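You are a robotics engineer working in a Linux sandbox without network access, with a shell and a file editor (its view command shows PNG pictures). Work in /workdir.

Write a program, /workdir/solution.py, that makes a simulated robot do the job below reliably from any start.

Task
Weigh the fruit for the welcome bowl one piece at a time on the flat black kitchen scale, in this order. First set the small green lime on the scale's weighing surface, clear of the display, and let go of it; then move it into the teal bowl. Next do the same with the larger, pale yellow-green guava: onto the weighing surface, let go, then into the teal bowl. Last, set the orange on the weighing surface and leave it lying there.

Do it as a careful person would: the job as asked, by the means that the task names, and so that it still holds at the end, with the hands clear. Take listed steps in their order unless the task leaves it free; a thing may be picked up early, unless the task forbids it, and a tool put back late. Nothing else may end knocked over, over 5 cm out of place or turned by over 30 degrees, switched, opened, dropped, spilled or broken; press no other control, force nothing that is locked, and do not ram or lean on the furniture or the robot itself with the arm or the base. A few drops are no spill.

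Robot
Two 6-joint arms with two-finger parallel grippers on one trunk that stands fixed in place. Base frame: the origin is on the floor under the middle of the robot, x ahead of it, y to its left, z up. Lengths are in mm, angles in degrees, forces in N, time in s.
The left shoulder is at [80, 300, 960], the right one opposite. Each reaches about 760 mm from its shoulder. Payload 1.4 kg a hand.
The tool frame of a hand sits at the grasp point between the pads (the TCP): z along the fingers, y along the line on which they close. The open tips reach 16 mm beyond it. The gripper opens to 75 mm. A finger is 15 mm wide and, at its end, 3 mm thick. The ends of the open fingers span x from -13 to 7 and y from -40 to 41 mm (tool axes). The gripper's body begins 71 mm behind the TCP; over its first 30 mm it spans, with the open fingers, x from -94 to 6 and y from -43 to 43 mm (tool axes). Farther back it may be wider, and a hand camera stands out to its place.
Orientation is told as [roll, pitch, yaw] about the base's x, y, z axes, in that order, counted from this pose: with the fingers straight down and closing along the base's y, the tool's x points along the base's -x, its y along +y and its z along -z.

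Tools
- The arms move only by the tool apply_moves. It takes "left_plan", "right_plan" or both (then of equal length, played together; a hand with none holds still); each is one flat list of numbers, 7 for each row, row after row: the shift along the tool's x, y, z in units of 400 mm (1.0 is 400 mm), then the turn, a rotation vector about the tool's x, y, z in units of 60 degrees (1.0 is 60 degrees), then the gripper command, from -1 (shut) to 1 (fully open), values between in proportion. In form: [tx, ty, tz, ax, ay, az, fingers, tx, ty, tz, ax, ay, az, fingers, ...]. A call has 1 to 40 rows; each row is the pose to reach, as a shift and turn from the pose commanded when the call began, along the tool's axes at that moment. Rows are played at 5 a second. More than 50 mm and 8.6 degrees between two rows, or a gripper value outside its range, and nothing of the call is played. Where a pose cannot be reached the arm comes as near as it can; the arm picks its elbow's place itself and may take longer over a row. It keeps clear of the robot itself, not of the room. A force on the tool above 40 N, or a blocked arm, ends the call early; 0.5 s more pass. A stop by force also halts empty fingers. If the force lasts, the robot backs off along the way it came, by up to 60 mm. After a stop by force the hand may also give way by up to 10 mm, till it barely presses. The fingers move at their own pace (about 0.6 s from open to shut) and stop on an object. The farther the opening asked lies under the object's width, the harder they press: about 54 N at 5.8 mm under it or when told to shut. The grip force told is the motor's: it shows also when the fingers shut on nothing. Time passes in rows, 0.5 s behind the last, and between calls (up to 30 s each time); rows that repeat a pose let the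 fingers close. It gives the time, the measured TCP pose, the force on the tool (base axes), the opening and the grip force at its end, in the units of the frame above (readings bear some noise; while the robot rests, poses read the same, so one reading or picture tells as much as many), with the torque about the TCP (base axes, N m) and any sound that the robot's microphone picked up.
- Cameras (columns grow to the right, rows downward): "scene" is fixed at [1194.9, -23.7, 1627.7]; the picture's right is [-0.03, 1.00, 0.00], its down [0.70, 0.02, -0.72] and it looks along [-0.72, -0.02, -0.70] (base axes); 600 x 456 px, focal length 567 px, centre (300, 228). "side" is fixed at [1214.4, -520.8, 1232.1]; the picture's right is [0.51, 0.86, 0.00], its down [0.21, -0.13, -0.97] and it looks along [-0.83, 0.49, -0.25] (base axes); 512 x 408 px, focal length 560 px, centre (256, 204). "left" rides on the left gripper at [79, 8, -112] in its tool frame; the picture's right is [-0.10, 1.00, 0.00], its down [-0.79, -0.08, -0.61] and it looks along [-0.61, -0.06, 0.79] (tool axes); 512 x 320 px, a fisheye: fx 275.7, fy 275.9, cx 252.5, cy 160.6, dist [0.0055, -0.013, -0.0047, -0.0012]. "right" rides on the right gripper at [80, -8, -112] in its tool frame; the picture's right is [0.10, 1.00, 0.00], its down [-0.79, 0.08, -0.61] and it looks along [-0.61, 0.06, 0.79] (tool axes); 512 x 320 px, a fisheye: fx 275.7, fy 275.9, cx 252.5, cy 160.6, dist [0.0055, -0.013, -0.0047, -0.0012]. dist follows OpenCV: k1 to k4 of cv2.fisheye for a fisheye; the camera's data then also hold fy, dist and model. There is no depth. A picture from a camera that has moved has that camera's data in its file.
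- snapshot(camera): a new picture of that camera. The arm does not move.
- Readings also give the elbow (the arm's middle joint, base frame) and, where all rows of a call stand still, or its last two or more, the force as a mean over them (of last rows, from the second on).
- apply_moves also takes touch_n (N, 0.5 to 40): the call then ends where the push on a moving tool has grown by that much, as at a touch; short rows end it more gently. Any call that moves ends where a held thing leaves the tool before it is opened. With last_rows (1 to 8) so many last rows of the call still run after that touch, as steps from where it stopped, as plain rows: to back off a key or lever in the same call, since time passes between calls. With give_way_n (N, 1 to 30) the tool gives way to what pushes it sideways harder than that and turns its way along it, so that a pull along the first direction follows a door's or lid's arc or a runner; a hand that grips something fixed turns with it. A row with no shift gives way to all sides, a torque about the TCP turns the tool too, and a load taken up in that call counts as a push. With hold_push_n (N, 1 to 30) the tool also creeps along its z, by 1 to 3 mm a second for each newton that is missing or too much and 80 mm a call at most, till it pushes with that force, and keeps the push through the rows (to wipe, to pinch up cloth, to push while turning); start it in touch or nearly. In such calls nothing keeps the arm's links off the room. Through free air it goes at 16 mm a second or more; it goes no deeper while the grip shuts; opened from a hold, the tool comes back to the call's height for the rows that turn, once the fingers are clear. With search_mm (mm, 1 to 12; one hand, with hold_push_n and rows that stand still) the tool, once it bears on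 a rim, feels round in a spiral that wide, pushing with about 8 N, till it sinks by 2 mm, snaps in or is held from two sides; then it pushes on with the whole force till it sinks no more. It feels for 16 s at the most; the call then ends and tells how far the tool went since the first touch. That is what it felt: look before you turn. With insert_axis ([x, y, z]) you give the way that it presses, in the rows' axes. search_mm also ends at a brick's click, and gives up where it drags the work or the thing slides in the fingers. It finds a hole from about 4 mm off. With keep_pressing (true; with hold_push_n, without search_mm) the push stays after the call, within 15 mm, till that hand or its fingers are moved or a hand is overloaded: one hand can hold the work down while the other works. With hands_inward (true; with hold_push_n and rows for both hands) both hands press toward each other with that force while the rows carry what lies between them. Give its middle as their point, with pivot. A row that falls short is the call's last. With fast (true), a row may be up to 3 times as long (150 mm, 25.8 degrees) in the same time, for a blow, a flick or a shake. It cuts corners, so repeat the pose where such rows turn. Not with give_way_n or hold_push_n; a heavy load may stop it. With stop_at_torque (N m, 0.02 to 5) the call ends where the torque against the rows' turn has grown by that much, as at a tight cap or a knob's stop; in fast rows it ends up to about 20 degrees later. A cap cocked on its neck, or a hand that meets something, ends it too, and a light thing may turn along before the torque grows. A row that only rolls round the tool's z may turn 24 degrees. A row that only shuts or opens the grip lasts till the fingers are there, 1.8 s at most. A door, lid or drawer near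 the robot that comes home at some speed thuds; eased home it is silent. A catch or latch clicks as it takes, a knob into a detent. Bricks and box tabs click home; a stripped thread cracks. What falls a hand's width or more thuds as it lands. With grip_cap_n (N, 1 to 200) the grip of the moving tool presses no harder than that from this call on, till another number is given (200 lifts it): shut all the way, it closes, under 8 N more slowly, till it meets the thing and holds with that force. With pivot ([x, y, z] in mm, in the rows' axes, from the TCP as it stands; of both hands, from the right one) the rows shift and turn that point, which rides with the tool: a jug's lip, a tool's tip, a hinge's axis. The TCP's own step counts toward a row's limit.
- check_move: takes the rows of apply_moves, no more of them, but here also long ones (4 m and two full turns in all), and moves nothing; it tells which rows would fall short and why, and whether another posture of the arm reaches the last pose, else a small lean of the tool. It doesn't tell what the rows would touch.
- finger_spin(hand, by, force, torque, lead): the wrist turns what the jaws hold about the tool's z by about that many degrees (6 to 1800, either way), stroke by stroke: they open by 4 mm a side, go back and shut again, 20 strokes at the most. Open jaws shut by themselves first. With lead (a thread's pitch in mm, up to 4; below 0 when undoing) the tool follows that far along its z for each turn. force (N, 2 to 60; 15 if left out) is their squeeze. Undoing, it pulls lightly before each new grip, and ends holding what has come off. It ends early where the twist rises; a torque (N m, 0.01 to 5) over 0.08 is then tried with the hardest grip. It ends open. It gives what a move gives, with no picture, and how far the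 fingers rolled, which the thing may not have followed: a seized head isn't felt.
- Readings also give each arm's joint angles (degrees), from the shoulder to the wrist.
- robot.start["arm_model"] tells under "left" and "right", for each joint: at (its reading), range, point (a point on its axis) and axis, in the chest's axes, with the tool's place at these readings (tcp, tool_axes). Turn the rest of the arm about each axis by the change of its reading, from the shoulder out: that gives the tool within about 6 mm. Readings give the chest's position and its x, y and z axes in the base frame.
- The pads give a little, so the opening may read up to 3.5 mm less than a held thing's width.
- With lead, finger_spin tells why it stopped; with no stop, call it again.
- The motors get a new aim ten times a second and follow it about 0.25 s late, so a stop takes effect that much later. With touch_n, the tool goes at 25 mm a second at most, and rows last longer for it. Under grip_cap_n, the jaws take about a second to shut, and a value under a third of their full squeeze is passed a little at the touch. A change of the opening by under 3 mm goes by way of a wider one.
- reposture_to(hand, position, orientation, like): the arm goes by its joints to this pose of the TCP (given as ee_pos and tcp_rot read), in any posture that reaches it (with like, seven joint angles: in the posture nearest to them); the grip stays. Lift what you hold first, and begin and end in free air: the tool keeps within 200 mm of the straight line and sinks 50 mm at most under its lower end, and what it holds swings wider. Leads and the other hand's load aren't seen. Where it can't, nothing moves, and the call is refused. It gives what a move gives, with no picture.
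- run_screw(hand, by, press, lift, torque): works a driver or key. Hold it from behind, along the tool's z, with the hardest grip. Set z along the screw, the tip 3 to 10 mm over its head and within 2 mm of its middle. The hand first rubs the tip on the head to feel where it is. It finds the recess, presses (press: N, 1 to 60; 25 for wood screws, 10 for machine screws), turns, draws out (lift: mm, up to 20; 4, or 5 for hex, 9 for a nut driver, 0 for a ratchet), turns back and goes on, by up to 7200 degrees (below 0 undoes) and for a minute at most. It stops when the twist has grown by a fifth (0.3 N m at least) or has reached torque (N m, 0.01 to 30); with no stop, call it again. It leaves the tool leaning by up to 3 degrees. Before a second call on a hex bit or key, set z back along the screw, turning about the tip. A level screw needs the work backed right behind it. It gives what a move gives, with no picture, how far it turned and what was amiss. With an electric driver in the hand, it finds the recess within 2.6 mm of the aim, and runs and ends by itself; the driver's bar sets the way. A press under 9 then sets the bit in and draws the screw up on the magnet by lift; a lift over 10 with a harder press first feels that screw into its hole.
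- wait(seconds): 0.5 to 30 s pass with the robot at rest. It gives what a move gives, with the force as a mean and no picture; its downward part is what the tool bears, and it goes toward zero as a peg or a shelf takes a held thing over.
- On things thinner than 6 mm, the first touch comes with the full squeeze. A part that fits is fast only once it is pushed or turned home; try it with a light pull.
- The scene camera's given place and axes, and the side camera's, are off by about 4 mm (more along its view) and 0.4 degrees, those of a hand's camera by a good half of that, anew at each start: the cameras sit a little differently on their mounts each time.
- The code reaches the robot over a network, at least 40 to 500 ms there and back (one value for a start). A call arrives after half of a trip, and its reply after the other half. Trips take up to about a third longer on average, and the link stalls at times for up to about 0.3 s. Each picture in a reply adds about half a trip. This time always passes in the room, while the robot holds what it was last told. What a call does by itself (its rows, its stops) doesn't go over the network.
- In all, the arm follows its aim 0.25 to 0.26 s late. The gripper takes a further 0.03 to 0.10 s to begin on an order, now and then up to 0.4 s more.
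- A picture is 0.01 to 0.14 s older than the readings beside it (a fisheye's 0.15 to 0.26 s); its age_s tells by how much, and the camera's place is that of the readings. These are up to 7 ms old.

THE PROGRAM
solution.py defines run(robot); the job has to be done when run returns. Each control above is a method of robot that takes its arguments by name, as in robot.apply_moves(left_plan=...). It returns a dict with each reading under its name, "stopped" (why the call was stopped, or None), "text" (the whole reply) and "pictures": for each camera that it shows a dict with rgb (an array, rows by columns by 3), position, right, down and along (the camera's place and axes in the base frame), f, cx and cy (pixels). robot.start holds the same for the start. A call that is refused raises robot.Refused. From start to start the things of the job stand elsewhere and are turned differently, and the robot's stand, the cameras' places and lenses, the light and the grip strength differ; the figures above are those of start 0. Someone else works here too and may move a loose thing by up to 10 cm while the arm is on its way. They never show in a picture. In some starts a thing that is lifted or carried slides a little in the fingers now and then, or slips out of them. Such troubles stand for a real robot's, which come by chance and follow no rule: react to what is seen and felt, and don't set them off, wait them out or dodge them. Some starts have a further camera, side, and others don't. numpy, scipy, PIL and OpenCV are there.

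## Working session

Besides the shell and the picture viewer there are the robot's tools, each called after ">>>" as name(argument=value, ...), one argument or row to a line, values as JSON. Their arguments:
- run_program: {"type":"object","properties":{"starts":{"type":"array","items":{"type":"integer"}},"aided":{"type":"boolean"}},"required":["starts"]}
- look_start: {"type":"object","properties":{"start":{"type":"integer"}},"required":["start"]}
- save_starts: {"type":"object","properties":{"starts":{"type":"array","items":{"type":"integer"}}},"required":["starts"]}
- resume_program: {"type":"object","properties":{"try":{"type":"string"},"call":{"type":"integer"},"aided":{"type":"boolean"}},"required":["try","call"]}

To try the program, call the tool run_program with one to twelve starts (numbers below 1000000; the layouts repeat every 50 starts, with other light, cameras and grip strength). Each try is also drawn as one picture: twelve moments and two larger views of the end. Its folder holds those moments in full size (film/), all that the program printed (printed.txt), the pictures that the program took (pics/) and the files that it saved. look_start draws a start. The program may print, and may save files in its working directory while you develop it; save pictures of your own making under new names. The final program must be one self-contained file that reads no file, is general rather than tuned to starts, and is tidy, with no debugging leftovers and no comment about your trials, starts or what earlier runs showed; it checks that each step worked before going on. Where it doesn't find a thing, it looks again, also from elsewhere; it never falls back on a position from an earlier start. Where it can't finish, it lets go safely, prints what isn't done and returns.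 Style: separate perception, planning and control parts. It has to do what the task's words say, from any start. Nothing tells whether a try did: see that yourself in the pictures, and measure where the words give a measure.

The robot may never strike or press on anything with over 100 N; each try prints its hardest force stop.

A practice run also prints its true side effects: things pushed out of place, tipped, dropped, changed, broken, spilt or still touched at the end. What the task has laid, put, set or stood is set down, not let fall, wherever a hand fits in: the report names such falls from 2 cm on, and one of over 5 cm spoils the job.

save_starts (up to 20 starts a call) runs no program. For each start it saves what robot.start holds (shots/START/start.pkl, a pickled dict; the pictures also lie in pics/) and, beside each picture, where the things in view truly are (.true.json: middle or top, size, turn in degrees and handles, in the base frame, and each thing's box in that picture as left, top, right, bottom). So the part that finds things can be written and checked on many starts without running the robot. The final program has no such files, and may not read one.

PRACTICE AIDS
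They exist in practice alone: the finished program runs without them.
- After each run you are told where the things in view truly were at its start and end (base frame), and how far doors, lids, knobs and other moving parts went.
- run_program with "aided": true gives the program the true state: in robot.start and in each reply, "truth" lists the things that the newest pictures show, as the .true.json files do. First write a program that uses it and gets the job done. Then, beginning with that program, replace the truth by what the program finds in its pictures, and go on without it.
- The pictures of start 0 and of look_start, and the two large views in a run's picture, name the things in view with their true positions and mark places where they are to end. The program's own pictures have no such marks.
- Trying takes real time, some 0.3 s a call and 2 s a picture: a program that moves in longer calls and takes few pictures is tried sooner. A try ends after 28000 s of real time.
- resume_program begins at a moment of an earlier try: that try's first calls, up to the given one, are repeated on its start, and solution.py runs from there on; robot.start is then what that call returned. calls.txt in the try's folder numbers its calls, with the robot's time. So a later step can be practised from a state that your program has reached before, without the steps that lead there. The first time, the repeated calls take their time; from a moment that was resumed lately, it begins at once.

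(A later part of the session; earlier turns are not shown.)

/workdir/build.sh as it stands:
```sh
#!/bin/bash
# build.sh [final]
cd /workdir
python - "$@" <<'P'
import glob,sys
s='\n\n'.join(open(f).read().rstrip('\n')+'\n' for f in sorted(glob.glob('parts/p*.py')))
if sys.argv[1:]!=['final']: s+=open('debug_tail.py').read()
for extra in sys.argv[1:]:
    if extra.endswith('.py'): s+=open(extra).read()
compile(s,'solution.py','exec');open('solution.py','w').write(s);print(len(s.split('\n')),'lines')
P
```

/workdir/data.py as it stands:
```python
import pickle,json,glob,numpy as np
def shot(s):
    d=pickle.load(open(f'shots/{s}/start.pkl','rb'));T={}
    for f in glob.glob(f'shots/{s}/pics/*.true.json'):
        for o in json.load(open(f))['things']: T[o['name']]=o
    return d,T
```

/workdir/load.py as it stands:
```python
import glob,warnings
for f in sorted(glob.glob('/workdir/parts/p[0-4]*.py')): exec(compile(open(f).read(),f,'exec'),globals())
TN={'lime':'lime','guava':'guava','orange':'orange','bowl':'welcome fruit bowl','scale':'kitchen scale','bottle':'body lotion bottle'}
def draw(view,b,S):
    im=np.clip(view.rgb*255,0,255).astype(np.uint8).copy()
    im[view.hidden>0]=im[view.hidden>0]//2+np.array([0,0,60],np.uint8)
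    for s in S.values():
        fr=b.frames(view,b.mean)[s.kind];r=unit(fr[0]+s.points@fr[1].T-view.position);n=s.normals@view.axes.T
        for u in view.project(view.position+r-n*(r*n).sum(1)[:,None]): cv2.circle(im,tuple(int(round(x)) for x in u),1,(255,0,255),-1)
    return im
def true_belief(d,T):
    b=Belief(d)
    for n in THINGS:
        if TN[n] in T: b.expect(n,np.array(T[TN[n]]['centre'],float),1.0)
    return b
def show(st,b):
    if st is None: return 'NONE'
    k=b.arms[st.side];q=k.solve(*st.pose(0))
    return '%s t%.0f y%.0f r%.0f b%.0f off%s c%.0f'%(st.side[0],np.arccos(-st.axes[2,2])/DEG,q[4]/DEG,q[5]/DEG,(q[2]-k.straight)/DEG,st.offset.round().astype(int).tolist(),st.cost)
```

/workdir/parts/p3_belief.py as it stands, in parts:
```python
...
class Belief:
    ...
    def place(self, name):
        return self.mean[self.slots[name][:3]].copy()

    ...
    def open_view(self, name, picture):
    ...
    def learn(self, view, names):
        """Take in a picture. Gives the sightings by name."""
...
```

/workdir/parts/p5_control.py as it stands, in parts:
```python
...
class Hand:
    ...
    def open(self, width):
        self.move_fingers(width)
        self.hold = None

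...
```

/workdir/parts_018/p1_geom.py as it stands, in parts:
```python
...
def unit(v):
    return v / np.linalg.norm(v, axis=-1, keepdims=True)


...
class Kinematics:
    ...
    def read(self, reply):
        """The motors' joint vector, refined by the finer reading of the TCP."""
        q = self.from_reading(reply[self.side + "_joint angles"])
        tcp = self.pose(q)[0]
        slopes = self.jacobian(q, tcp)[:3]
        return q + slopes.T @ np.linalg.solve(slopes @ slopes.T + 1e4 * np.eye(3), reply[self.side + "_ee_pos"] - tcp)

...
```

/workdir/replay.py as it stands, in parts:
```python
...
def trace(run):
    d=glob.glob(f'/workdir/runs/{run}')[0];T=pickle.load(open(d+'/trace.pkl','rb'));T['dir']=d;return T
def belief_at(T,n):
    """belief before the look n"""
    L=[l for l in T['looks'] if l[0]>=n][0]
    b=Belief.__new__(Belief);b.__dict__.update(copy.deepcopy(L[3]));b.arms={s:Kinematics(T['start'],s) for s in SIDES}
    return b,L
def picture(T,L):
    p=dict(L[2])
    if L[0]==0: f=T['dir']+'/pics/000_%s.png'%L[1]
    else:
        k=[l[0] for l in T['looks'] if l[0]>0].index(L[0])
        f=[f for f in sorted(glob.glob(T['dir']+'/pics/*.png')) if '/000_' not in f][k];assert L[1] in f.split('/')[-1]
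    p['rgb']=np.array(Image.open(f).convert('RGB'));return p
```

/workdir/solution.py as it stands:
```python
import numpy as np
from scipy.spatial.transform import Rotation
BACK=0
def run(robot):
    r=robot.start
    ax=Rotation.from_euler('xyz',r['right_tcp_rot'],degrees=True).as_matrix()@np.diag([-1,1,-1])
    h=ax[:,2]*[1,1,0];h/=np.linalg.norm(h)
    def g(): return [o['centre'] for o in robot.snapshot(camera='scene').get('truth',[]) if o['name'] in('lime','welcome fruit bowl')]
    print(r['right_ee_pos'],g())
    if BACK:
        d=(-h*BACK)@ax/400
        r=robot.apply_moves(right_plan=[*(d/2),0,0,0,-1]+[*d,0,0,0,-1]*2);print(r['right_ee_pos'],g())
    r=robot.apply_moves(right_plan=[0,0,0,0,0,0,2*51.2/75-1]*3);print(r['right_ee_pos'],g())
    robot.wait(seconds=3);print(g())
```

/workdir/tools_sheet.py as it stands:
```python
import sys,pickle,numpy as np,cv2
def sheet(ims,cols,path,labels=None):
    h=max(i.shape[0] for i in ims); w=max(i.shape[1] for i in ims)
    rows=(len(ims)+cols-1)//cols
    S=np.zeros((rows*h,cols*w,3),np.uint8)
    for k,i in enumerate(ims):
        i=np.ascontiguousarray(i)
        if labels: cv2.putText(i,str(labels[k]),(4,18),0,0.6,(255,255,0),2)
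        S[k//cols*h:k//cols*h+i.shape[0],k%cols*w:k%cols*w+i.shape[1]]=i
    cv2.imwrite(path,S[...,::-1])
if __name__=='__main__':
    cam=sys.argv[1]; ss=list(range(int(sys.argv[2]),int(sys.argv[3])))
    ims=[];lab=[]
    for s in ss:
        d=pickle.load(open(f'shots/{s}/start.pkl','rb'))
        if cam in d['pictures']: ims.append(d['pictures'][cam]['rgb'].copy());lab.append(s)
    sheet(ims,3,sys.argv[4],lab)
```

```bash
cd /workdir && cat debug_tail.py inject_tail.py chain.py replay.py; ls runs | tail -30
```

```text
# ---------------------------------------------------------------- DEBUG (not in the final file)
import pickle as _pk, time as _tm, functools as _ft
np.set_printoptions(suppress=True, linewidth=200, precision=1)
_TN={'lime':'lime','guava':'guava','orange':'orange','bowl':'welcome fruit bowl','scale':'kitchen scale','bottle':'body lotion bottle'}
_G={'t':0,'truth':{},'n':0,'log':[],'last':None}
_logf=open('log.txt','w')
def _p(*a): print('%6.1f'%_G['t'],*a,file=_logf,flush=True)
class _R:
    def __init__(s,r): s._r=r;s.start=r.start;s.Refused=r.Refused
    def __getattr__(s,k):
        f=getattr(s._r,k)
        def g(**kw):
            t0=_tm.time();r=f(**kw);_G['n']+=1;kk=k+kw.get('camera','');_G.setdefault('T',{}).setdefault(kk,[]).append(_tm.time()-t0)
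            if 'time_s' in r: _G['t']=r['time_s']
            if r.get('truth'): _G['truth']={o['name']:o for o in r['truth']}
            if k!='snapshot':
                _G['last']=r
                for l in r['text'].split('\n'):
                    if not l.startswith(('left_','right_','time_s','chest','stops so far')) and 'joints allow' not in l: _p('   #%d text:'%_G['n'],l[:230])
            return r
        return g
def _wrap(cls,name,pre=None,post=None):
    f=getattr(cls,name)
    def g(*a,**k):
        if pre: pre(*a,**k)
        try: r=f(*a,**k)
        except Setback as e:
            if not getattr(e,'told',0): e.told=1;_p('SETBACK',e);print('setback at %.0f s: %s'%(_G['t'],str(e)[:90]))
            raise
        if post: post(r,*a,**k)
        return r
    setattr(cls,name,g)
def _st(st,b):
    if st is None: return 'NONE'
    k=b.arms[st.side];q=k.solve(*st.pose(0))
    return '%s at %s tilt%.0f yaw%.0f roll%.0f bend%.0f off%s way%s c%.0f'%(st.side,st.centre,np.arccos(-st.axes[2,2])/DEG,q[4]/DEG,q[5]/DEG,(q[2]-k.straight)/DEG,st.offset,st.way,st.cost)
def _learned(S,b,view,names):
    im=np.clip(view.rgb*255,0,255).astype(np.uint8).copy()
    im[view.hidden>0]=im[view.hidden>0]//4*3+np.array([0,0,60],np.uint8)
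    for s in S.values():
        fr=b.frames(view,b.mean)[s.kind];r=unit(fr[0]+s.points@fr[1].T-view.position);n=s.normals@view.axes.T
        for u in view.project(view.position+r-n*(r*n).sum(1)[:,None]): cv2.circle(im,tuple(int(round(x)) for x in u),1,(255,0,255),-1)
    cv2.putText(im,'#%d %s %.0fs'%(_G['n'],view.name,_G['t']),(4,18),0,.6,(255,255,0),2)
    cv2.imwrite('v%03d.jpg'%_G['n'],im[...,::-1])
    T=_G['truth']
    _p('  #%d look'%_G['n'],view.name,' '.join(n+('*' if n in S else '')+(str((b.place(n)-T[_TN[n]]['centre']).round().astype(int)[:3 if n in FRUITS else 2].tolist()).replace(' ','') if _TN[n] in T else str(b.place(n).round().astype(int)[:2].tolist()).replace(' ','')) for n in names if n in b.known))
_wrap(Belief,'learn',post=_learned)
_wrap(Job,'transfer',pre=lambda j,*a:(_p('==== TRANSFER',*a),a[1]=='counter' and print('aside at %.0f s'%_G['t'])))
_wrap(Job,'pick',pre=lambda j,*a:_p('== pick',*a))
_wrap(Job,'put',pre=lambda j,h,t:_p('== put',t,h.hold.offset))
_wrap(Job,'find',pre=lambda j,*a:_p(' find',*a))
_wrap(Job,'recover',pre=lambda j:_p('== recover'))
_wrap(Job,'roll_closer',pre=lambda j,n,st:(_p('== roll',n),print('roll at %.0f s'%_G['t'])))
_wrap(Job,'misplaced',post=lambda r,j:_p('== misplaced',r))
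def _keep(j,cam,pic):
    import copy
    _G.setdefault('looks',[]).append((_G['n'],cam,{k:v for k,v in pic.items() if k!='rgb'},copy.deepcopy({k:v for k,v in j.belief.__dict__.items() if k!='arms'}),{s:h.hold and dict(h.hold.__dict__) for s,h in j.hands.items()},_G['truth']))
_wrap(Job,'take_in',pre=_keep)
_wrap(Hand,'play',post=lambda r,h,aims:_G.setdefault('moves',[]).append((_G['n'],h.side,aims.copy(),h.belief.joints[h.side].copy(),h.hold and h.hold.name,_G['last'][h.side+'_wrist_force'],h.width,_G['last'][h.side+'_gripper_force'])))
_wrap(Job,'resting_place',post=lambda r,j,h,n:_p(' rests on',r,j.belief.place(n)))
_wrap(Job,'approach',pre=lambda j,h,st,*a:_p(' stance',_st(st,j.belief)),post=lambda st,j,*a:_p(' STANCE',_st(st,j.belief)))
_wrap(Job,'reach',post=lambda r,j,h,pose,*a,**k:_p('  #%d reached, miss'%_G['n'],j.miss(h,pose),'F',_G['last'][h.side+'_wrist_force'],'w',h.width))
_wrap(Hand,'follow',post=lambda r,h,path,*a,**k:_p('   #%d moved %.0f miss'%(_G['n'],np.linalg.norm(np.subtract(*h.arm.pose(path[[0,-1]])[0]))),h.arm.pose(path[-1])[0]-h.belief.tool_pose(h.side)[0],'lag',(h.belief.joints[h.side]-h.aim)/DEG,'w%.1f'%h.width,'PRESS' if k.get('pressing') else ''))
_wrap(Hand,'shut_on',post=lambda r,h,n:_p('  #%d shut'%_G['n'],h.width,_G['last'][h.side+'_gripper_force']))
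_wrap(Hand,'open',post=lambda r,h,w:_p('  #%d open'%_G['n'],h.width))
_run=run
def run(robot):
    t=_tm.time();c=_tm.process_time()
    try: _run(_R(robot))
    finally: _pk.dump({k:_G.get(k) for k in ('looks','moves')}|{'start':{k:(v if k!='pictures' else {c:{a:b for a,b in p.items() if a!='rgb'} for c,p in v.items()}) for k,v in robot.start.items()}},open('trace.pkl','wb'));_p({k:(len(v),round(sum(v))) for k,v in _G['T'].items()});print('robot time %.0f s, real %.0f s, cpu %.0f s, calls %d'%(_G['t'],_tm.time()-t,_tm.process_time()-c,_G['n']))


# ---------------------------------------------------------------- INJECTION (tests only)
_I={}
def _due(kind):
    _I['count'][kind]=_I['count'].get(kind,0)+1
    return _I['count'][kind] in _I['plan'].get(kind,())
_play0=Hand.play
def _play(h,aims):
    if h.hold and np.linalg.norm(np.subtract(*h.arm.pose(aims[[0,-1]])[0]))>110 and _due('slip'):
        k=int(_I['rng'].integers(2,len(aims)-2));_play0(h,aims[:k]);print('INJECT slip of %s at %.0f s'%(h.hold.name,_G['t']),(h.belief.tool_pose(h.side)[0]).round());_p('INJECT slip')
        h.fingers=1.0;_play0(h,np.tile(h.aim,(2,1)));h.fingers=-1.0;_play0(h,np.tile(h.aim,(1,1)))
        raise Setback('injected: the held thing left the tool')
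    return _play0(h,aims)
Hand.play=_play
def _shift(j,name):
    b=j.belief
    for _ in range(200):
        a=_I['rng'].uniform(0,7);d=np.array([np.cos(a),np.sin(a),0])*_I['rng'].uniform(40,100);p=b.place(name)+d
        if name in FRUITS:
            if p[0]<430 or min(k.radius(p) for k in b.arms.values())>690 or Room(b,[name]).to_things(p)<FRUITS[name].radius+25 or b.carrier(p)!=b.carrier(p-d): continue
        elif p[0]<470 or p[0]>740 or name=='scale' and d[0]>10 or name=='bowl' and d[0]<-10: continue
        b.mean[b.slots[name][:3]]=p;print('INJECT move of %s at %.0f s by'%(name,_G['t']),-d.round());_p('INJECT move',name,-d);return
_pick0=Job.pick
def _pick(j,name,target):
    if _due('move fruit'): _shift(j,name)
    return _pick0(j,name,target)
Job.pick=_pick
_put0=Job.put
def _put(j,h,target):
    if target!='counter' and _due('move target'): _shift(j,target)
    return _put0(j,h,target)
Job.put=_put
_run1=run
def run(robot):
    rng=np.random.default_rng(int(robot.start['pictures']['scene']['rgb'].astype(int).sum()))
    _I.update(rng=rng,count={},plan={'slip':[int(rng.integers(1,6))],'move fruit':[int(rng.choice([1,3,5,6]))],'move target':[int(rng.integers(1,6))]})
    if rng.random()<0.5: robot.start['pictures'].pop('side',None);print('no side camera')
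    _run1(robot)
"""replay all looks of runs with the present perception; report fruit errors at the last looks before grasps"""
import os;os.environ['OMP_NUM_THREADS']='1';os.environ['OPENBLAS_NUM_THREADS']='1'
from replay import *
import sys,multiprocessing as mp
cv2.setNumThreads(1)
def chain(run,verbose=False,upto=10**9,hook=None):
    T=trace(run);b,_=belief_at(T,0);rows=[]
    moves=T['moves']
    for i,L in enumerate(T['looks']):
        if L[0]>upto: break
        B=L[3]
        for s in SIDES:
            q=B['joints'][s];kept=np.exp(-np.abs(q-b.joints[s]).max()/(10*DEG));play=b.slots[s][9:]
            b.mean[play]*=kept;b.cov[play,:]*=kept;b.cov[:,play]*=kept;b.cov[play,play]+=(1-kept**2)*b.JOINT_PLAY**2
            b.joints[s]=q;b.openings[s]=B['openings'][s]
        for n in FRUITS:
            sl=b.slots[n]
            if n in B['known'] and not B['cov'][sl[0],:sl[0]].any():
                b.mean[sl]=B['mean'][sl];b.cov[sl,:]=0;b.cov[:,sl]=0;b.cov[sl,sl]=B['cov'][sl,sl];b.known.add(n)
            elif n in B['known'] and B['cov'][sl[0],sl[0]]>62 and B['cov'][sl[1],sl[1]]>62: b.loosen(n,8.0)
            elif n not in B['known'] and i>8: b.known.discard(n)
        pic=picture(T,L)
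        v=b.open_view(L[1],pic);names=list(THINGS)
        for s,h in L[4].items():
            if h:
                names.remove(h['name']);tcp,ax=b.tool_pose(s);v.hide([tcp+ax@h['offset']],[FRUITS[h['name']].radius],slack=5)
        before={n:b.place(n) for n in FRUITS}
        if hook: hook(L,b,v,names)
        S=b.learn(v,names)
        nxt=T['looks'][i+1] if i+1<len(T['looks']) else None
        for n in FRUITS:
            if n in names and n in b.known and n in L[5] and L[0]>13:
                e=b.place(n)-L[5][n]['centre']
                grasp=bool(nxt and any(h and h['name']==n for h in nxt[4].values()))
                near=L[1] in SIDES and np.linalg.norm(b.tool_pose(L[1])[0]-b.place(n))<125
                ref=b.place('scale')-L[5]['kitchen scale']['centre'] if 'kitchen scale' in L[5] else np.zeros(3)
                ref[2]=0
                rows.append((run,L[0],L[1],n,n in S,e-ref,grasp,near,b.carrier(np.array(L[5][n]['centre'])),np.linalg.norm(b.place(n)-before[n]),S[n].support if n in S else 0))
                if verbose and (near or n in S): print(*rows[-1][1:])
    return rows
if __name__=='__main__':
    runs=[d[5:] for p in sys.argv[2:] for d in sorted(glob.glob('runs/'+p+'*'))]
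    with mp.Pool(2) as P: R=sum(P.map(chain,runs,1),[])
    pickle.dump(R,open(sys.argv[1]+'.pkl','wb'))
    for n in FRUITS:
        e=np.array([np.linalg.norm(r[5]) for r in R if r[3]==n and r[6]])
        a=np.array([np.linalg.norm(r[5]) for r in R if r[3]==n and r[4] and r[8]!='bowl'])
        print(n,'grasp n',len(e),'rms %.1f'%np.sqrt((e**2).mean()),'top',np.sort(e)[-5:],'| all seen',len(a),'>6: %d >10: %d'%((a>6).sum(),(a>10).sum()),'| near unseen',sum(1 for r in R if r[3]==n and r[7] and not r[4] and r[8]!='bowl'))
    for r in R:
        if r[8]!='bowl' and (r[6] and np.linalg.norm(r[5])>5 or r[4] and np.linalg.norm(r[5])>9): print(r[0],*r[1:9],'%.0f %.2f'%r[9:])
from load import *
import pickle,copy
from PIL import Image
np.set_printoptions(suppress=True,precision=1,linewidth=200)
def trace(run):
    d=glob.glob(f'/workdir/runs/{run}')[0];T=pickle.load(open(d+'/trace.pkl','rb'));T['dir']=d;return T
def belief_at(T,n):
    """belief before the look n"""
    L=[l for l in T['looks'] if l[0]>=n][0]
    b=Belief.__new__(Belief);b.__dict__.update(copy.deepcopy(L[3]));b.arms={s:Kinematics(T['start'],s) for s in SIDES}
    return b,L
def picture(T,L):
    p=dict(L[2])
    if L[0]==0: f=T['dir']+'/pics/000_%s.png'%L[1]
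    else:
        k=[l[0] for l in T['looks'] if l[0]>0].index(L[0])
        f=[f for f in sorted(glob.glob(T['dir']+'/pics/*.png')) if '/000_' not in f][k];assert L[1] in f.split('/')[-1]
    p['rgb']=np.array(Image.open(f).convert('RGB'));return p
014_start900034
015_start900034
016_start900034
017_start900034
018_start1007
018_start150
018_start2005
018_start301
018_start3013
018_start456
018_start500032
018_start5028
018_start60009
018_start7022
018_start8027
018_start900034
019_start150
020_start150
021_start150
022_start1111
022_start150
022_start203
022_start2214
022_start3317
022_start4420
022_start5524
022_start608
022_start6626
022_start900034
023_start608
```

```bash
cd /workdir && ./build.sh && cat load.py lg.sh vs.py crop.py && grep -n "#4[3-9]\|#5[0-9]\|SETBACK" runs/022_start5524/log.txt | cut -c1-220 | head -50
```

```text
1745 lines
import glob,warnings
for f in sorted(glob.glob('/workdir/parts/p[0-4]*.py')): exec(compile(open(f).read(),f,'exec'),globals())
TN={'lime':'lime','guava':'guava','orange':'orange','bowl':'welcome fruit bowl','scale':'kitchen scale','bottle':'body lotion bottle'}
def draw(view,b,S):
    im=np.clip(view.rgb*255,0,255).astype(np.uint8).copy()
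    im[view.hidden>0]=im[view.hidden>0]//2+np.array([0,0,60],np.uint8)
    for s in S.values():
        fr=b.frames(view,b.mean)[s.kind];r=unit(fr[0]+s.points@fr[1].T-view.position);n=s.normals@view.axes.T
        for u in view.project(view.position+r-n*(r*n).sum(1)[:,None]): cv2.circle(im,tuple(int(round(x)) for x in u),1,(255,0,255),-1)
    return im
def true_belief(d,T):
    b=Belief(d)
    for n in THINGS:
        if TN[n] in T: b.expect(n,np.array(T[TN[n]]['centre'],float),1.0)
    return b
def show(st,b):
    if st is None: return 'NONE'
    k=b.arms[st.side];q=k.solve(*st.pose(0))
    return '%s t%.0f y%.0f r%.0f b%.0f off%s c%.0f'%(st.side[0],np.arccos(-st.axes[2,2])/DEG,q[4]/DEG,q[5]/DEG,(q[2]-k.straight)/DEG,st.offset.round().astype(int).tolist(),st.cost)
#!/bin/bash
# lg.sh run t0 t1
awk -v a=$2 -v b=$3 '$1>=a && $1<=b' runs/$1*/log.txt | sed 's/  */ /g' | cut -c1-175
import sys,cv2,glob
from tools_sheet import sheet
ims=[]
for a in sys.argv[1:]:
    if not a.isdigit() or '_' in a: d=glob.glob(f'runs/{a}')[0];continue
    ims.append(cv2.imread(f'{d}/v{int(a):03d}.jpg')[...,::-1])
sheet(ims,3 if len(ims)>4 else 2,'view/a.png')
from chain import *
from tools_sheet import sheet
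ims=[]
def go(run,ns,name):
    def hook(L,b,v,names):
        if L[0] in ns:
            bb=copy.deepcopy(b);vv=copy.deepcopy(v);exp=v.project(b.place(name));tr=v.project(np.array(L[5][TN[name]]['centre'],float)+(b.place('bowl')-L[5][TN['bowl']]['centre'])*[1,1,0])
            S=bb.learn(vv,names);Z=5;c=exp.round().astype(int);h=50 if name!='scale' else 160;Z=5 if h==50 else 1.5625
            M=np.array([[Z,0,-Z*(c[0]-h)],[0,Z,-Z*(c[1]-h)]],float)
            for img in (np.clip(v.rgb**0.7*255,0,255).astype(np.uint8),np.uint8(np.dstack([v.like[name]]*3)*255)):
                im=cv2.warpAffine(img,M,(500,500))
                P=lambda u:tuple((M@[*u,1]).round().astype(int).tolist())
                fr=b.frames(v,b.mean)[name]
                for u in v.project(fr[0]+outlines(name,(v.position-fr[0])@fr[1])[0].points@fr[1].T): cv2.circle(im,P(u),2,(0,128,255),-1)
                if name in S:
                    s=S[name];fr=bb.frames(vv,bb.mean)[name];r=unit(fr[0]+s.points@fr[1].T-vv.position);n=s.normals@vv.axes.T
                    for u in vv.project(vv.position+r-n*(r*n).sum(1)[:,None]): cv2.circle(im,P(u),3,(255,0,255),-1)
                cv2.putText(im,f'{run[4:]} #{L[0]}',(4,18),0,.6,(255,255,0),2);ims.append(im)
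    chain(run,upto=max(ns),hook=hook)
if __name__=='__main__':
    for a in sys.argv[2:]:
        run,ns=a.split(':');go(run,[int(n) for n in ns.split(',')],sys.argv[1])
    sheet(ims,4,'view/a.png')
51:  82.1   #43 look left scale*[-5,2] bowl*[-5,2] bottle[-4,6] lime*[-5,2,1] guava*[-3,2,0] orange*[-4,1,1]
55:  82.1   #44 look scene scale*[-6,1] bowl*[-5,2] bottle*[-4,6] lime*[-4,1,0] guava*[-4,3,0] orange*[-4,1,1]
58:  91.2    #45 moved 375 miss [ 2.1 -1.7 -2.2] lag [ 0.1  0.5 -0.5 -0.2 -0.2  0.3] w58.8 
59:  94.4    #46 moved 260 miss [-0.1  4.3 -2.1] lag [-0.5  0.2 -0.7  0.7 -0.6 -0.2] w75.1 
60:  94.4   #47 look right scale*[-4,2] bowl*[-4,3] bottle[-4,6] lime[-3,2,0] guava*[-2,3,0] orange*[-3,2,1]
62:  94.4   #48 look scene scale*[-4,2] bowl*[-4,3] bottle*[-4,6] lime*[-3,2,0] guava*[-2,4,0] orange*[-3,2,1]
64:  99.5    #49 moved 61 miss [ 3.3 -0.1  7.5] lag [-0.1 -0.7  0.6  0.7 -0.1 -0.4] w66.1 
65: 100.8    #50 moved 8 miss [-0.7 -1.6  1.9] lag [ 0.1  0.4  0.4 -0.1  0.  -0.2] w66.1 
66: 100.8   #50 reached, miss [-0.7 -1.  -2.3] F [-0.6, 0.1, -2.6] w 66.1
67: 100.8   #51 look right scale*[-4,2] bowl*[-4,3] bottle[-4,6] lime*[-3,1,1] guava*[-2,3,0] orange[-2,2,1]
68: 103.0    #52 moved 5 miss [-0.2 -0.4  2.7] lag [ 0.2  0.7  0.3 -0.3 -0.1  0. ] w66.1 
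69: 103.0   #52 reached, miss [-1.9 -0.3 -2. ] F [0.2, 0.3, -1.4] w 66.1
70: 103.0   #53 look right scale*[-4,2] bowl*[-4,3] bottle[-4,6] lime*[29,19,1] guava*[-2,3,0] orange[-3,1,1]
71: 103.0 SETBACK the lime has moved
73: 105.6   #54 open 74.9
74: 107.8    #55 moved 59 miss [-1.8  0.6 -0.3] lag [-0.   0.5  0.5 -1.1 -0.3 -0.1] w74.9 
76: 107.8   #56 look scene scale*[-4,2] bowl*[-4,3] bottle*[-3,6] lime*[-4,-2,5] guava*[-2,3,0] orange*[-3,2,1]
79: 116.2    #58 moved 269 miss [-0.   0.1 -0.9] lag [ 0.1  0.5  0.5 -0.6 -0.   0. ] w74.9 
189: 258.0 SETBACK injected: the held thing left the tool
```

```bash
cd /workdir && time python3 chain.py new 018 022 2>&1 | tail -40
```

```text
lime grasp n 45 rms 47.5 top [  2.5   2.7   3.4   4.1 318.1] | all seen 210 >6: 0 >10: 0 | near unseen 1
guava grasp n 44 rms 1.8 top [2.4 2.7 3.4 3.7 7.1] | all seen 584 >6: 15 >10: 1 | near unseen 3
orange grasp n 25 rms 1.9 top [2.1 2.1 2.3 2.9 4.1] | all seen 576 >6: 0 >10: 0 | near unseen 10
022_start1111 35 right lime False [-23.9 316.8 -17.2] True False scale 1 0.00
022_start5524 106 right guava True [6.4 2.6 1.6] True True counter 0 0.69
022_start5524 136 scene guava True [  3.6  20.  -16.3] False False counter 94 0.75
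real	6m22.324s
user	11m54.268s
sys	0m3.072s
```

```bash
cd /workdir && cat > t6.py <<'E'
from replay import *
T=trace('022_start5524')
for n in (47,51,53):
    b,L=belief_at(T,n);v=b.open_view(L[1],picture(T,L));p=b.place('lime')
    S=b.learn(v,list(THINGS))
    s=S.get('lime')
    print(n,s and (round(s.support,2),round(s.agreement,2),s.origin-p,np.degrees(np.arcsin(unit(v.position-s.origin)[2]))),b.place('lime')-p)
import pickle
R=pickle.load(open('new.pkl','rb'))
for n in FRUITS:
    a=np.array([r[10] for r in R if r[3]==n and r[4] and r[7]])
    print(n,len(a),np.percentile(a,[0,5,25,50,75,100]).round(2).tolist())
E
python3 t6.py
```

```text
47 None [ 1.2  0.4 -0. ]
51 (np.float64(0.54), np.float64(0.54), array([-0.9, -6.2,  3.3]), np.float64(9.968029995443818)) [ 0.2 -0.7  0.5]
53 (np.float64(0.77), np.float64(0.77), array([24.5, 13. ,  1.2]), np.float64(9.029160761892928)) [32.1 17.6  0.3]
lime 161 [0.27, 0.58, 0.85, 0.94, 0.98, 1.0]
guava 232 [0.48, 0.58, 0.71, 0.81, 0.9, 1.0]
orange 118 [0.25, 0.43, 0.56, 0.71, 0.81, 0.94]
```

```bash
cd /workdir && ./build.sh final && awk 'length>120{print FILENAME": "FNR": "length}' solution.py; python3 -m pyflakes solution.py 2>&1 | head; python3 - <<'E'
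import ast,re,collections
src=open('solution.py').read();t=ast.parse(src)
names=collections.Counter(re.findall(r'[A-Za-z_][A-Za-z_0-9]*',src))
for n in ast.walk(t):
    if isinstance(n,(ast.FunctionDef,ast.ClassDef)) and names[n.name]<2: print('unused def',n.name)
    if isinstance(n,ast.Name) and isinstance(n.ctx,ast.Store) and names[n.id]<2: print('unused name',n.id,n.lineno)
    if isinstance(n,ast.Attribute) and isinstance(n.ctx,ast.Store) and names[n.attr]<2: print('unused attr',n.attr,n.lineno)
    if isinstance(n,ast.FunctionDef):
        loads={m.id for m in ast.walk(n) if isinstance(m,ast.Name) and isinstance(m.ctx,ast.Load)}
        for m in ast.walk(n):
            if isinstance(m,ast.Name) and isinstance(m.ctx,ast.Store) and m.id not in loads and m.id!='_': print('unused local',n.name,m.id,m.lineno)
        for a in n.args.args:
            if a.arg not in loads and a.arg!='self': print('unused arg',n.name,a.arg)
E
grep -n -i "truth\|open(\|debug\|start [0-9]\|trial\|run " solution.py | head -20; cat mock.py | head -80
```

```text
1673 lines
python3.13: No module named pyflakes
unused arg landing_on_scale side
377:    run = np.r_[0, np.cumsum(np.linalg.norm(np.diff(closed, axis=0), axis=1))]
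722:    def trial(self, view, sightings, shifted):
812:            if self.trial(view, [s], {name})[2] < 30:
825:        best = self.trial(view, sightings, shifted)
826:        floor = self.trial(view, sightings, seen)[2]
828:            options = {name: self.trial(view, sightings, shifted | {name}) for name in seen - shifted}
1275:        run = np.r_[0, np.cumsum(lengths + 1e-6)]
1320:    def open(self, width):
1577:        hand.open(stance.opening + 4)
1589:                hand.open(hand.width + 16)
# toy world: exact kinematics, perfect perception; checks control flow and clearances
import glob,sys,time
for f in sorted(glob.glob('/workdir/parts/p[0-5]*.py')): exec(compile(open(f).read(),f,'exec'),globals())
from data import shot
TN={'lime':'lime','guava':'guava','orange':'orange','bowl':'welcome fruit bowl','scale':'kitchen scale','bottle':'body lotion bottle'}
class Mock:
    class Refused(Exception): pass
    def __init__(s,n,seed=None):
        s.start,T=shot(n);s.arms={k:Kinematics(s.start,k) for k in SIDES}
        s.q={k:s.arms[k].read(s.start) for k in SIDES};s.w=dict.fromkeys(SIDES,75.);s.held={}
        s.P={n:np.array(T[TN[n]]['centre'],float) for n in THINGS if TN[n] in T};s.yaw=T['kitchen scale']['yaw']*DEG
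        s.n=0;s.ev=[];s.rng=np.random.default_rng(seed) if seed is not None else None;s.low={}
    def reply(s,stopped=None):
        s.n+=1;r={'stopped':stopped,'text':''}
        for k in SIDES:
            r[k+'_joint angles']=s.arms[k].to_reading(s.q[k]);r[k+'_ee_pos']=s.arms[k].pose(s.q[k])[0];r[k+'_grip_width']=s.w[k];r[k+'_gripper_force']=4.*(k in s.held)
        return r
    def drop(s,k,why):
        n,off=s.held.pop(k);b=s.job.belief;c=b.carrier(s.P[n]);z=s.P[n][2]
        if c=='bowl':
            s.P[n]=s.P['bowl']+([25,0,0] if n=='lime' else [-18,8,0])
        s.P[n][2]=b.rest_height(n,s.P[n])[0];s.ev.append('%s %s %s %s fall%.0f'%(k[0],why,n,c,z-s.P[n][2]))
    def apply_moves(s,grip_cap_n=None,**kw):
        (key,rows),=kw.items();k=key[:-5];rows=np.array(rows).reshape(-1,7);a=s.arms[k];o,F=a.pose(s.q[k]);assert len(rows)<=40
        last=(o,F)
        for r in rows:
            p,R=o+F@r[:3]*400,F@spin(r[3:6]*60*DEG)
            assert np.linalg.norm(p-last[0])<=50 and angle_between(R,last[1])<=8.6*DEG
            s.q[k]=a.solve(p,R);want=(r[6]+1)*37.5
            if k in s.held:
                n,off=s.held[k];s.P[n]=p+R@off
                if want>s.w[k]+1: s.drop(k,'put');s.w[k]=want
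                elif s.rng is not None and s.rng.random()<.004: s.drop(k,'SLIP');s.w[k]=0;return s.reply('left the tool')
            else:
                for n in FRUITS:
                    off=(s.P[n]-p)@R;rad=FRUITS[n].radius
                    if want<2*rad-3<s.w[k] and np.abs(off).max()<14: s.held[k]=(n,off*[1,0,1]);want=2*rad-3
                    elif s.w[k]<5 and abs(off[1])<rad+5 and abs(off[0])<12 and -30<off[2]<16 and last[0][2]-s.P[n][2]<rad+8: s.P[n][:2]+=(p-last[0])[:2]/2
                s.w[k]=want
            b=s.job.belief
            if len(b.known)>4:
                near=[n for n in FRUITS if np.linalg.norm(s.P[n]-p)<60]
                c,rr,_=a.balls(s.q[k],s.w[k]);rm=Room(b,near);g=np.array([rm.to_surfaces(c)-rr]+[distance_to(n,c-rm.places[n])-rr for n in rm.places if n!='scale']+[np.maximum(590-c[:,0],415-abs(c[:,1]))+10-rr]);i,j=np.unravel_index(g.argmin(),g.shape)
                if g.min()<2: s.low[s.n]=min(s.low.get(s.n,(9,)),(round(g.min()),(['surf']+[n for n in rm.places if n!='scale']+['flank'])[i],((c[j]-p)@R).round().astype(int).tolist()))
            last=(p,R)
        return s.reply()
    def reposture_to(s,hand,position,orientation,like=None):
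        s.q[hand]=s.arms[hand].solve(*read_pose({hand+'_tcp_rot':orientation,hand+'_ee_pos':position},hand));return s.reply()
    def wait(s,seconds): return s.reply()
    def snapshot(s,camera): s.n+=1;return {'pictures':{camera:None}}
def take_in(j,cam,pic):
    m=j.robot;names=[n for n in m.P if n not in [h.hold.name for h in j.hands.values() if h.hold]]
    for n in names: j.belief.reset(j.belief.mean,j.belief.cov,n,m.P[n],m.yaw if n=='scale' else 0,1.);j.belief.known.add(n)
    return set(names)
Job.take_in=take_in
_i=Job.__init__
def init(j,r):
    _i(j,r);r.job=j
    for h in j.hands.values(): h.FRICTION=h.friction=Hand.FRICTION*.01
Job.__init__=init
_r=Job.roll_closer
def roll(j,n,st): a=j.robot.P[n].copy();_r(j,n,st);j.robot.ev.append('roll %.0f'%np.linalg.norm(a-j.robot.P[n]))
Job.roll_closer=roll
if __name__=='__main__':
    for a in sys.argv[1:]:
        m=Mock(*map(int,a.split(':')));t=time.time();run(m);print(a,'%.0fs'%(time.time()-t),m.n,'; '.join(m.ev),'\n   ',m.low,flush=True)
```

```bash
cd /workdir && cp -r parts parts_022 && sed -i 's/def trial(/def suppose(/; s/self\.trial(/self.suppose(/g; s/open_view/prepare_view/g' parts/p3_belief.py && sed -i 's/open_view/prepare_view/g; s/def open(self, width)/def let_go(self, width)/; s/hand\.open(/hand.let_go(/g' parts/p5_control.py && sed -i 's/open_view/prepare_view/g' chain.py t6.py && sed -i "s/_wrap(Hand,'open'/_wrap(Hand,'let_go'/" debug_tail.py && ./build.sh final && awk 'length>120{print FILENAME": "FNR": "length}' solution.py; grep -n "trial\|open(\|open_view" solution.py; diff -r parts parts_022 | grep -c '^[<>]'; time python3 mock.py 0 3:1 2>&1 | tail
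```

```text
1673 lines
20
Done: the lime and the guava are weighed and in the bowl, and the orange lies on the scale.
0 19s 116 l put lime scale fall-6; l put lime bowl fall34; r put guava scale fall-6; l put guava bowl fall22; r put orange scale fall-6 
    {26: (1, 'surf', [4, -22, 13]), 27: (1, 'surf', [4, -31, 13]), 46: (2, 'bowl', [4, 24, -14]), 47: (1, 'bowl', [4, 30, -14])}
Done: the lime and the guava are weighed and in the bowl, and the orange lies on the scale.
3:1 18s 116 l put lime scale fall-7; l put lime bowl fall31; r put guava scale fall-6; l put guava bowl fall21; r put orange scale fall-6 
    {26: (1, 'surf', [4, -22, 13]), 27: (1, 'surf', [4, -31, 13]), 46: (0, 'bowl', [4, -24, -14]), 47: (0, 'bowl', [4, 32, -28]), 86: (1, 'bowl', [4, 34, -28]), 87: (1, 'bowl', [4, 39, -28])}
real	0m38.037s
user	0m36.961s
sys	0m1.231s
```

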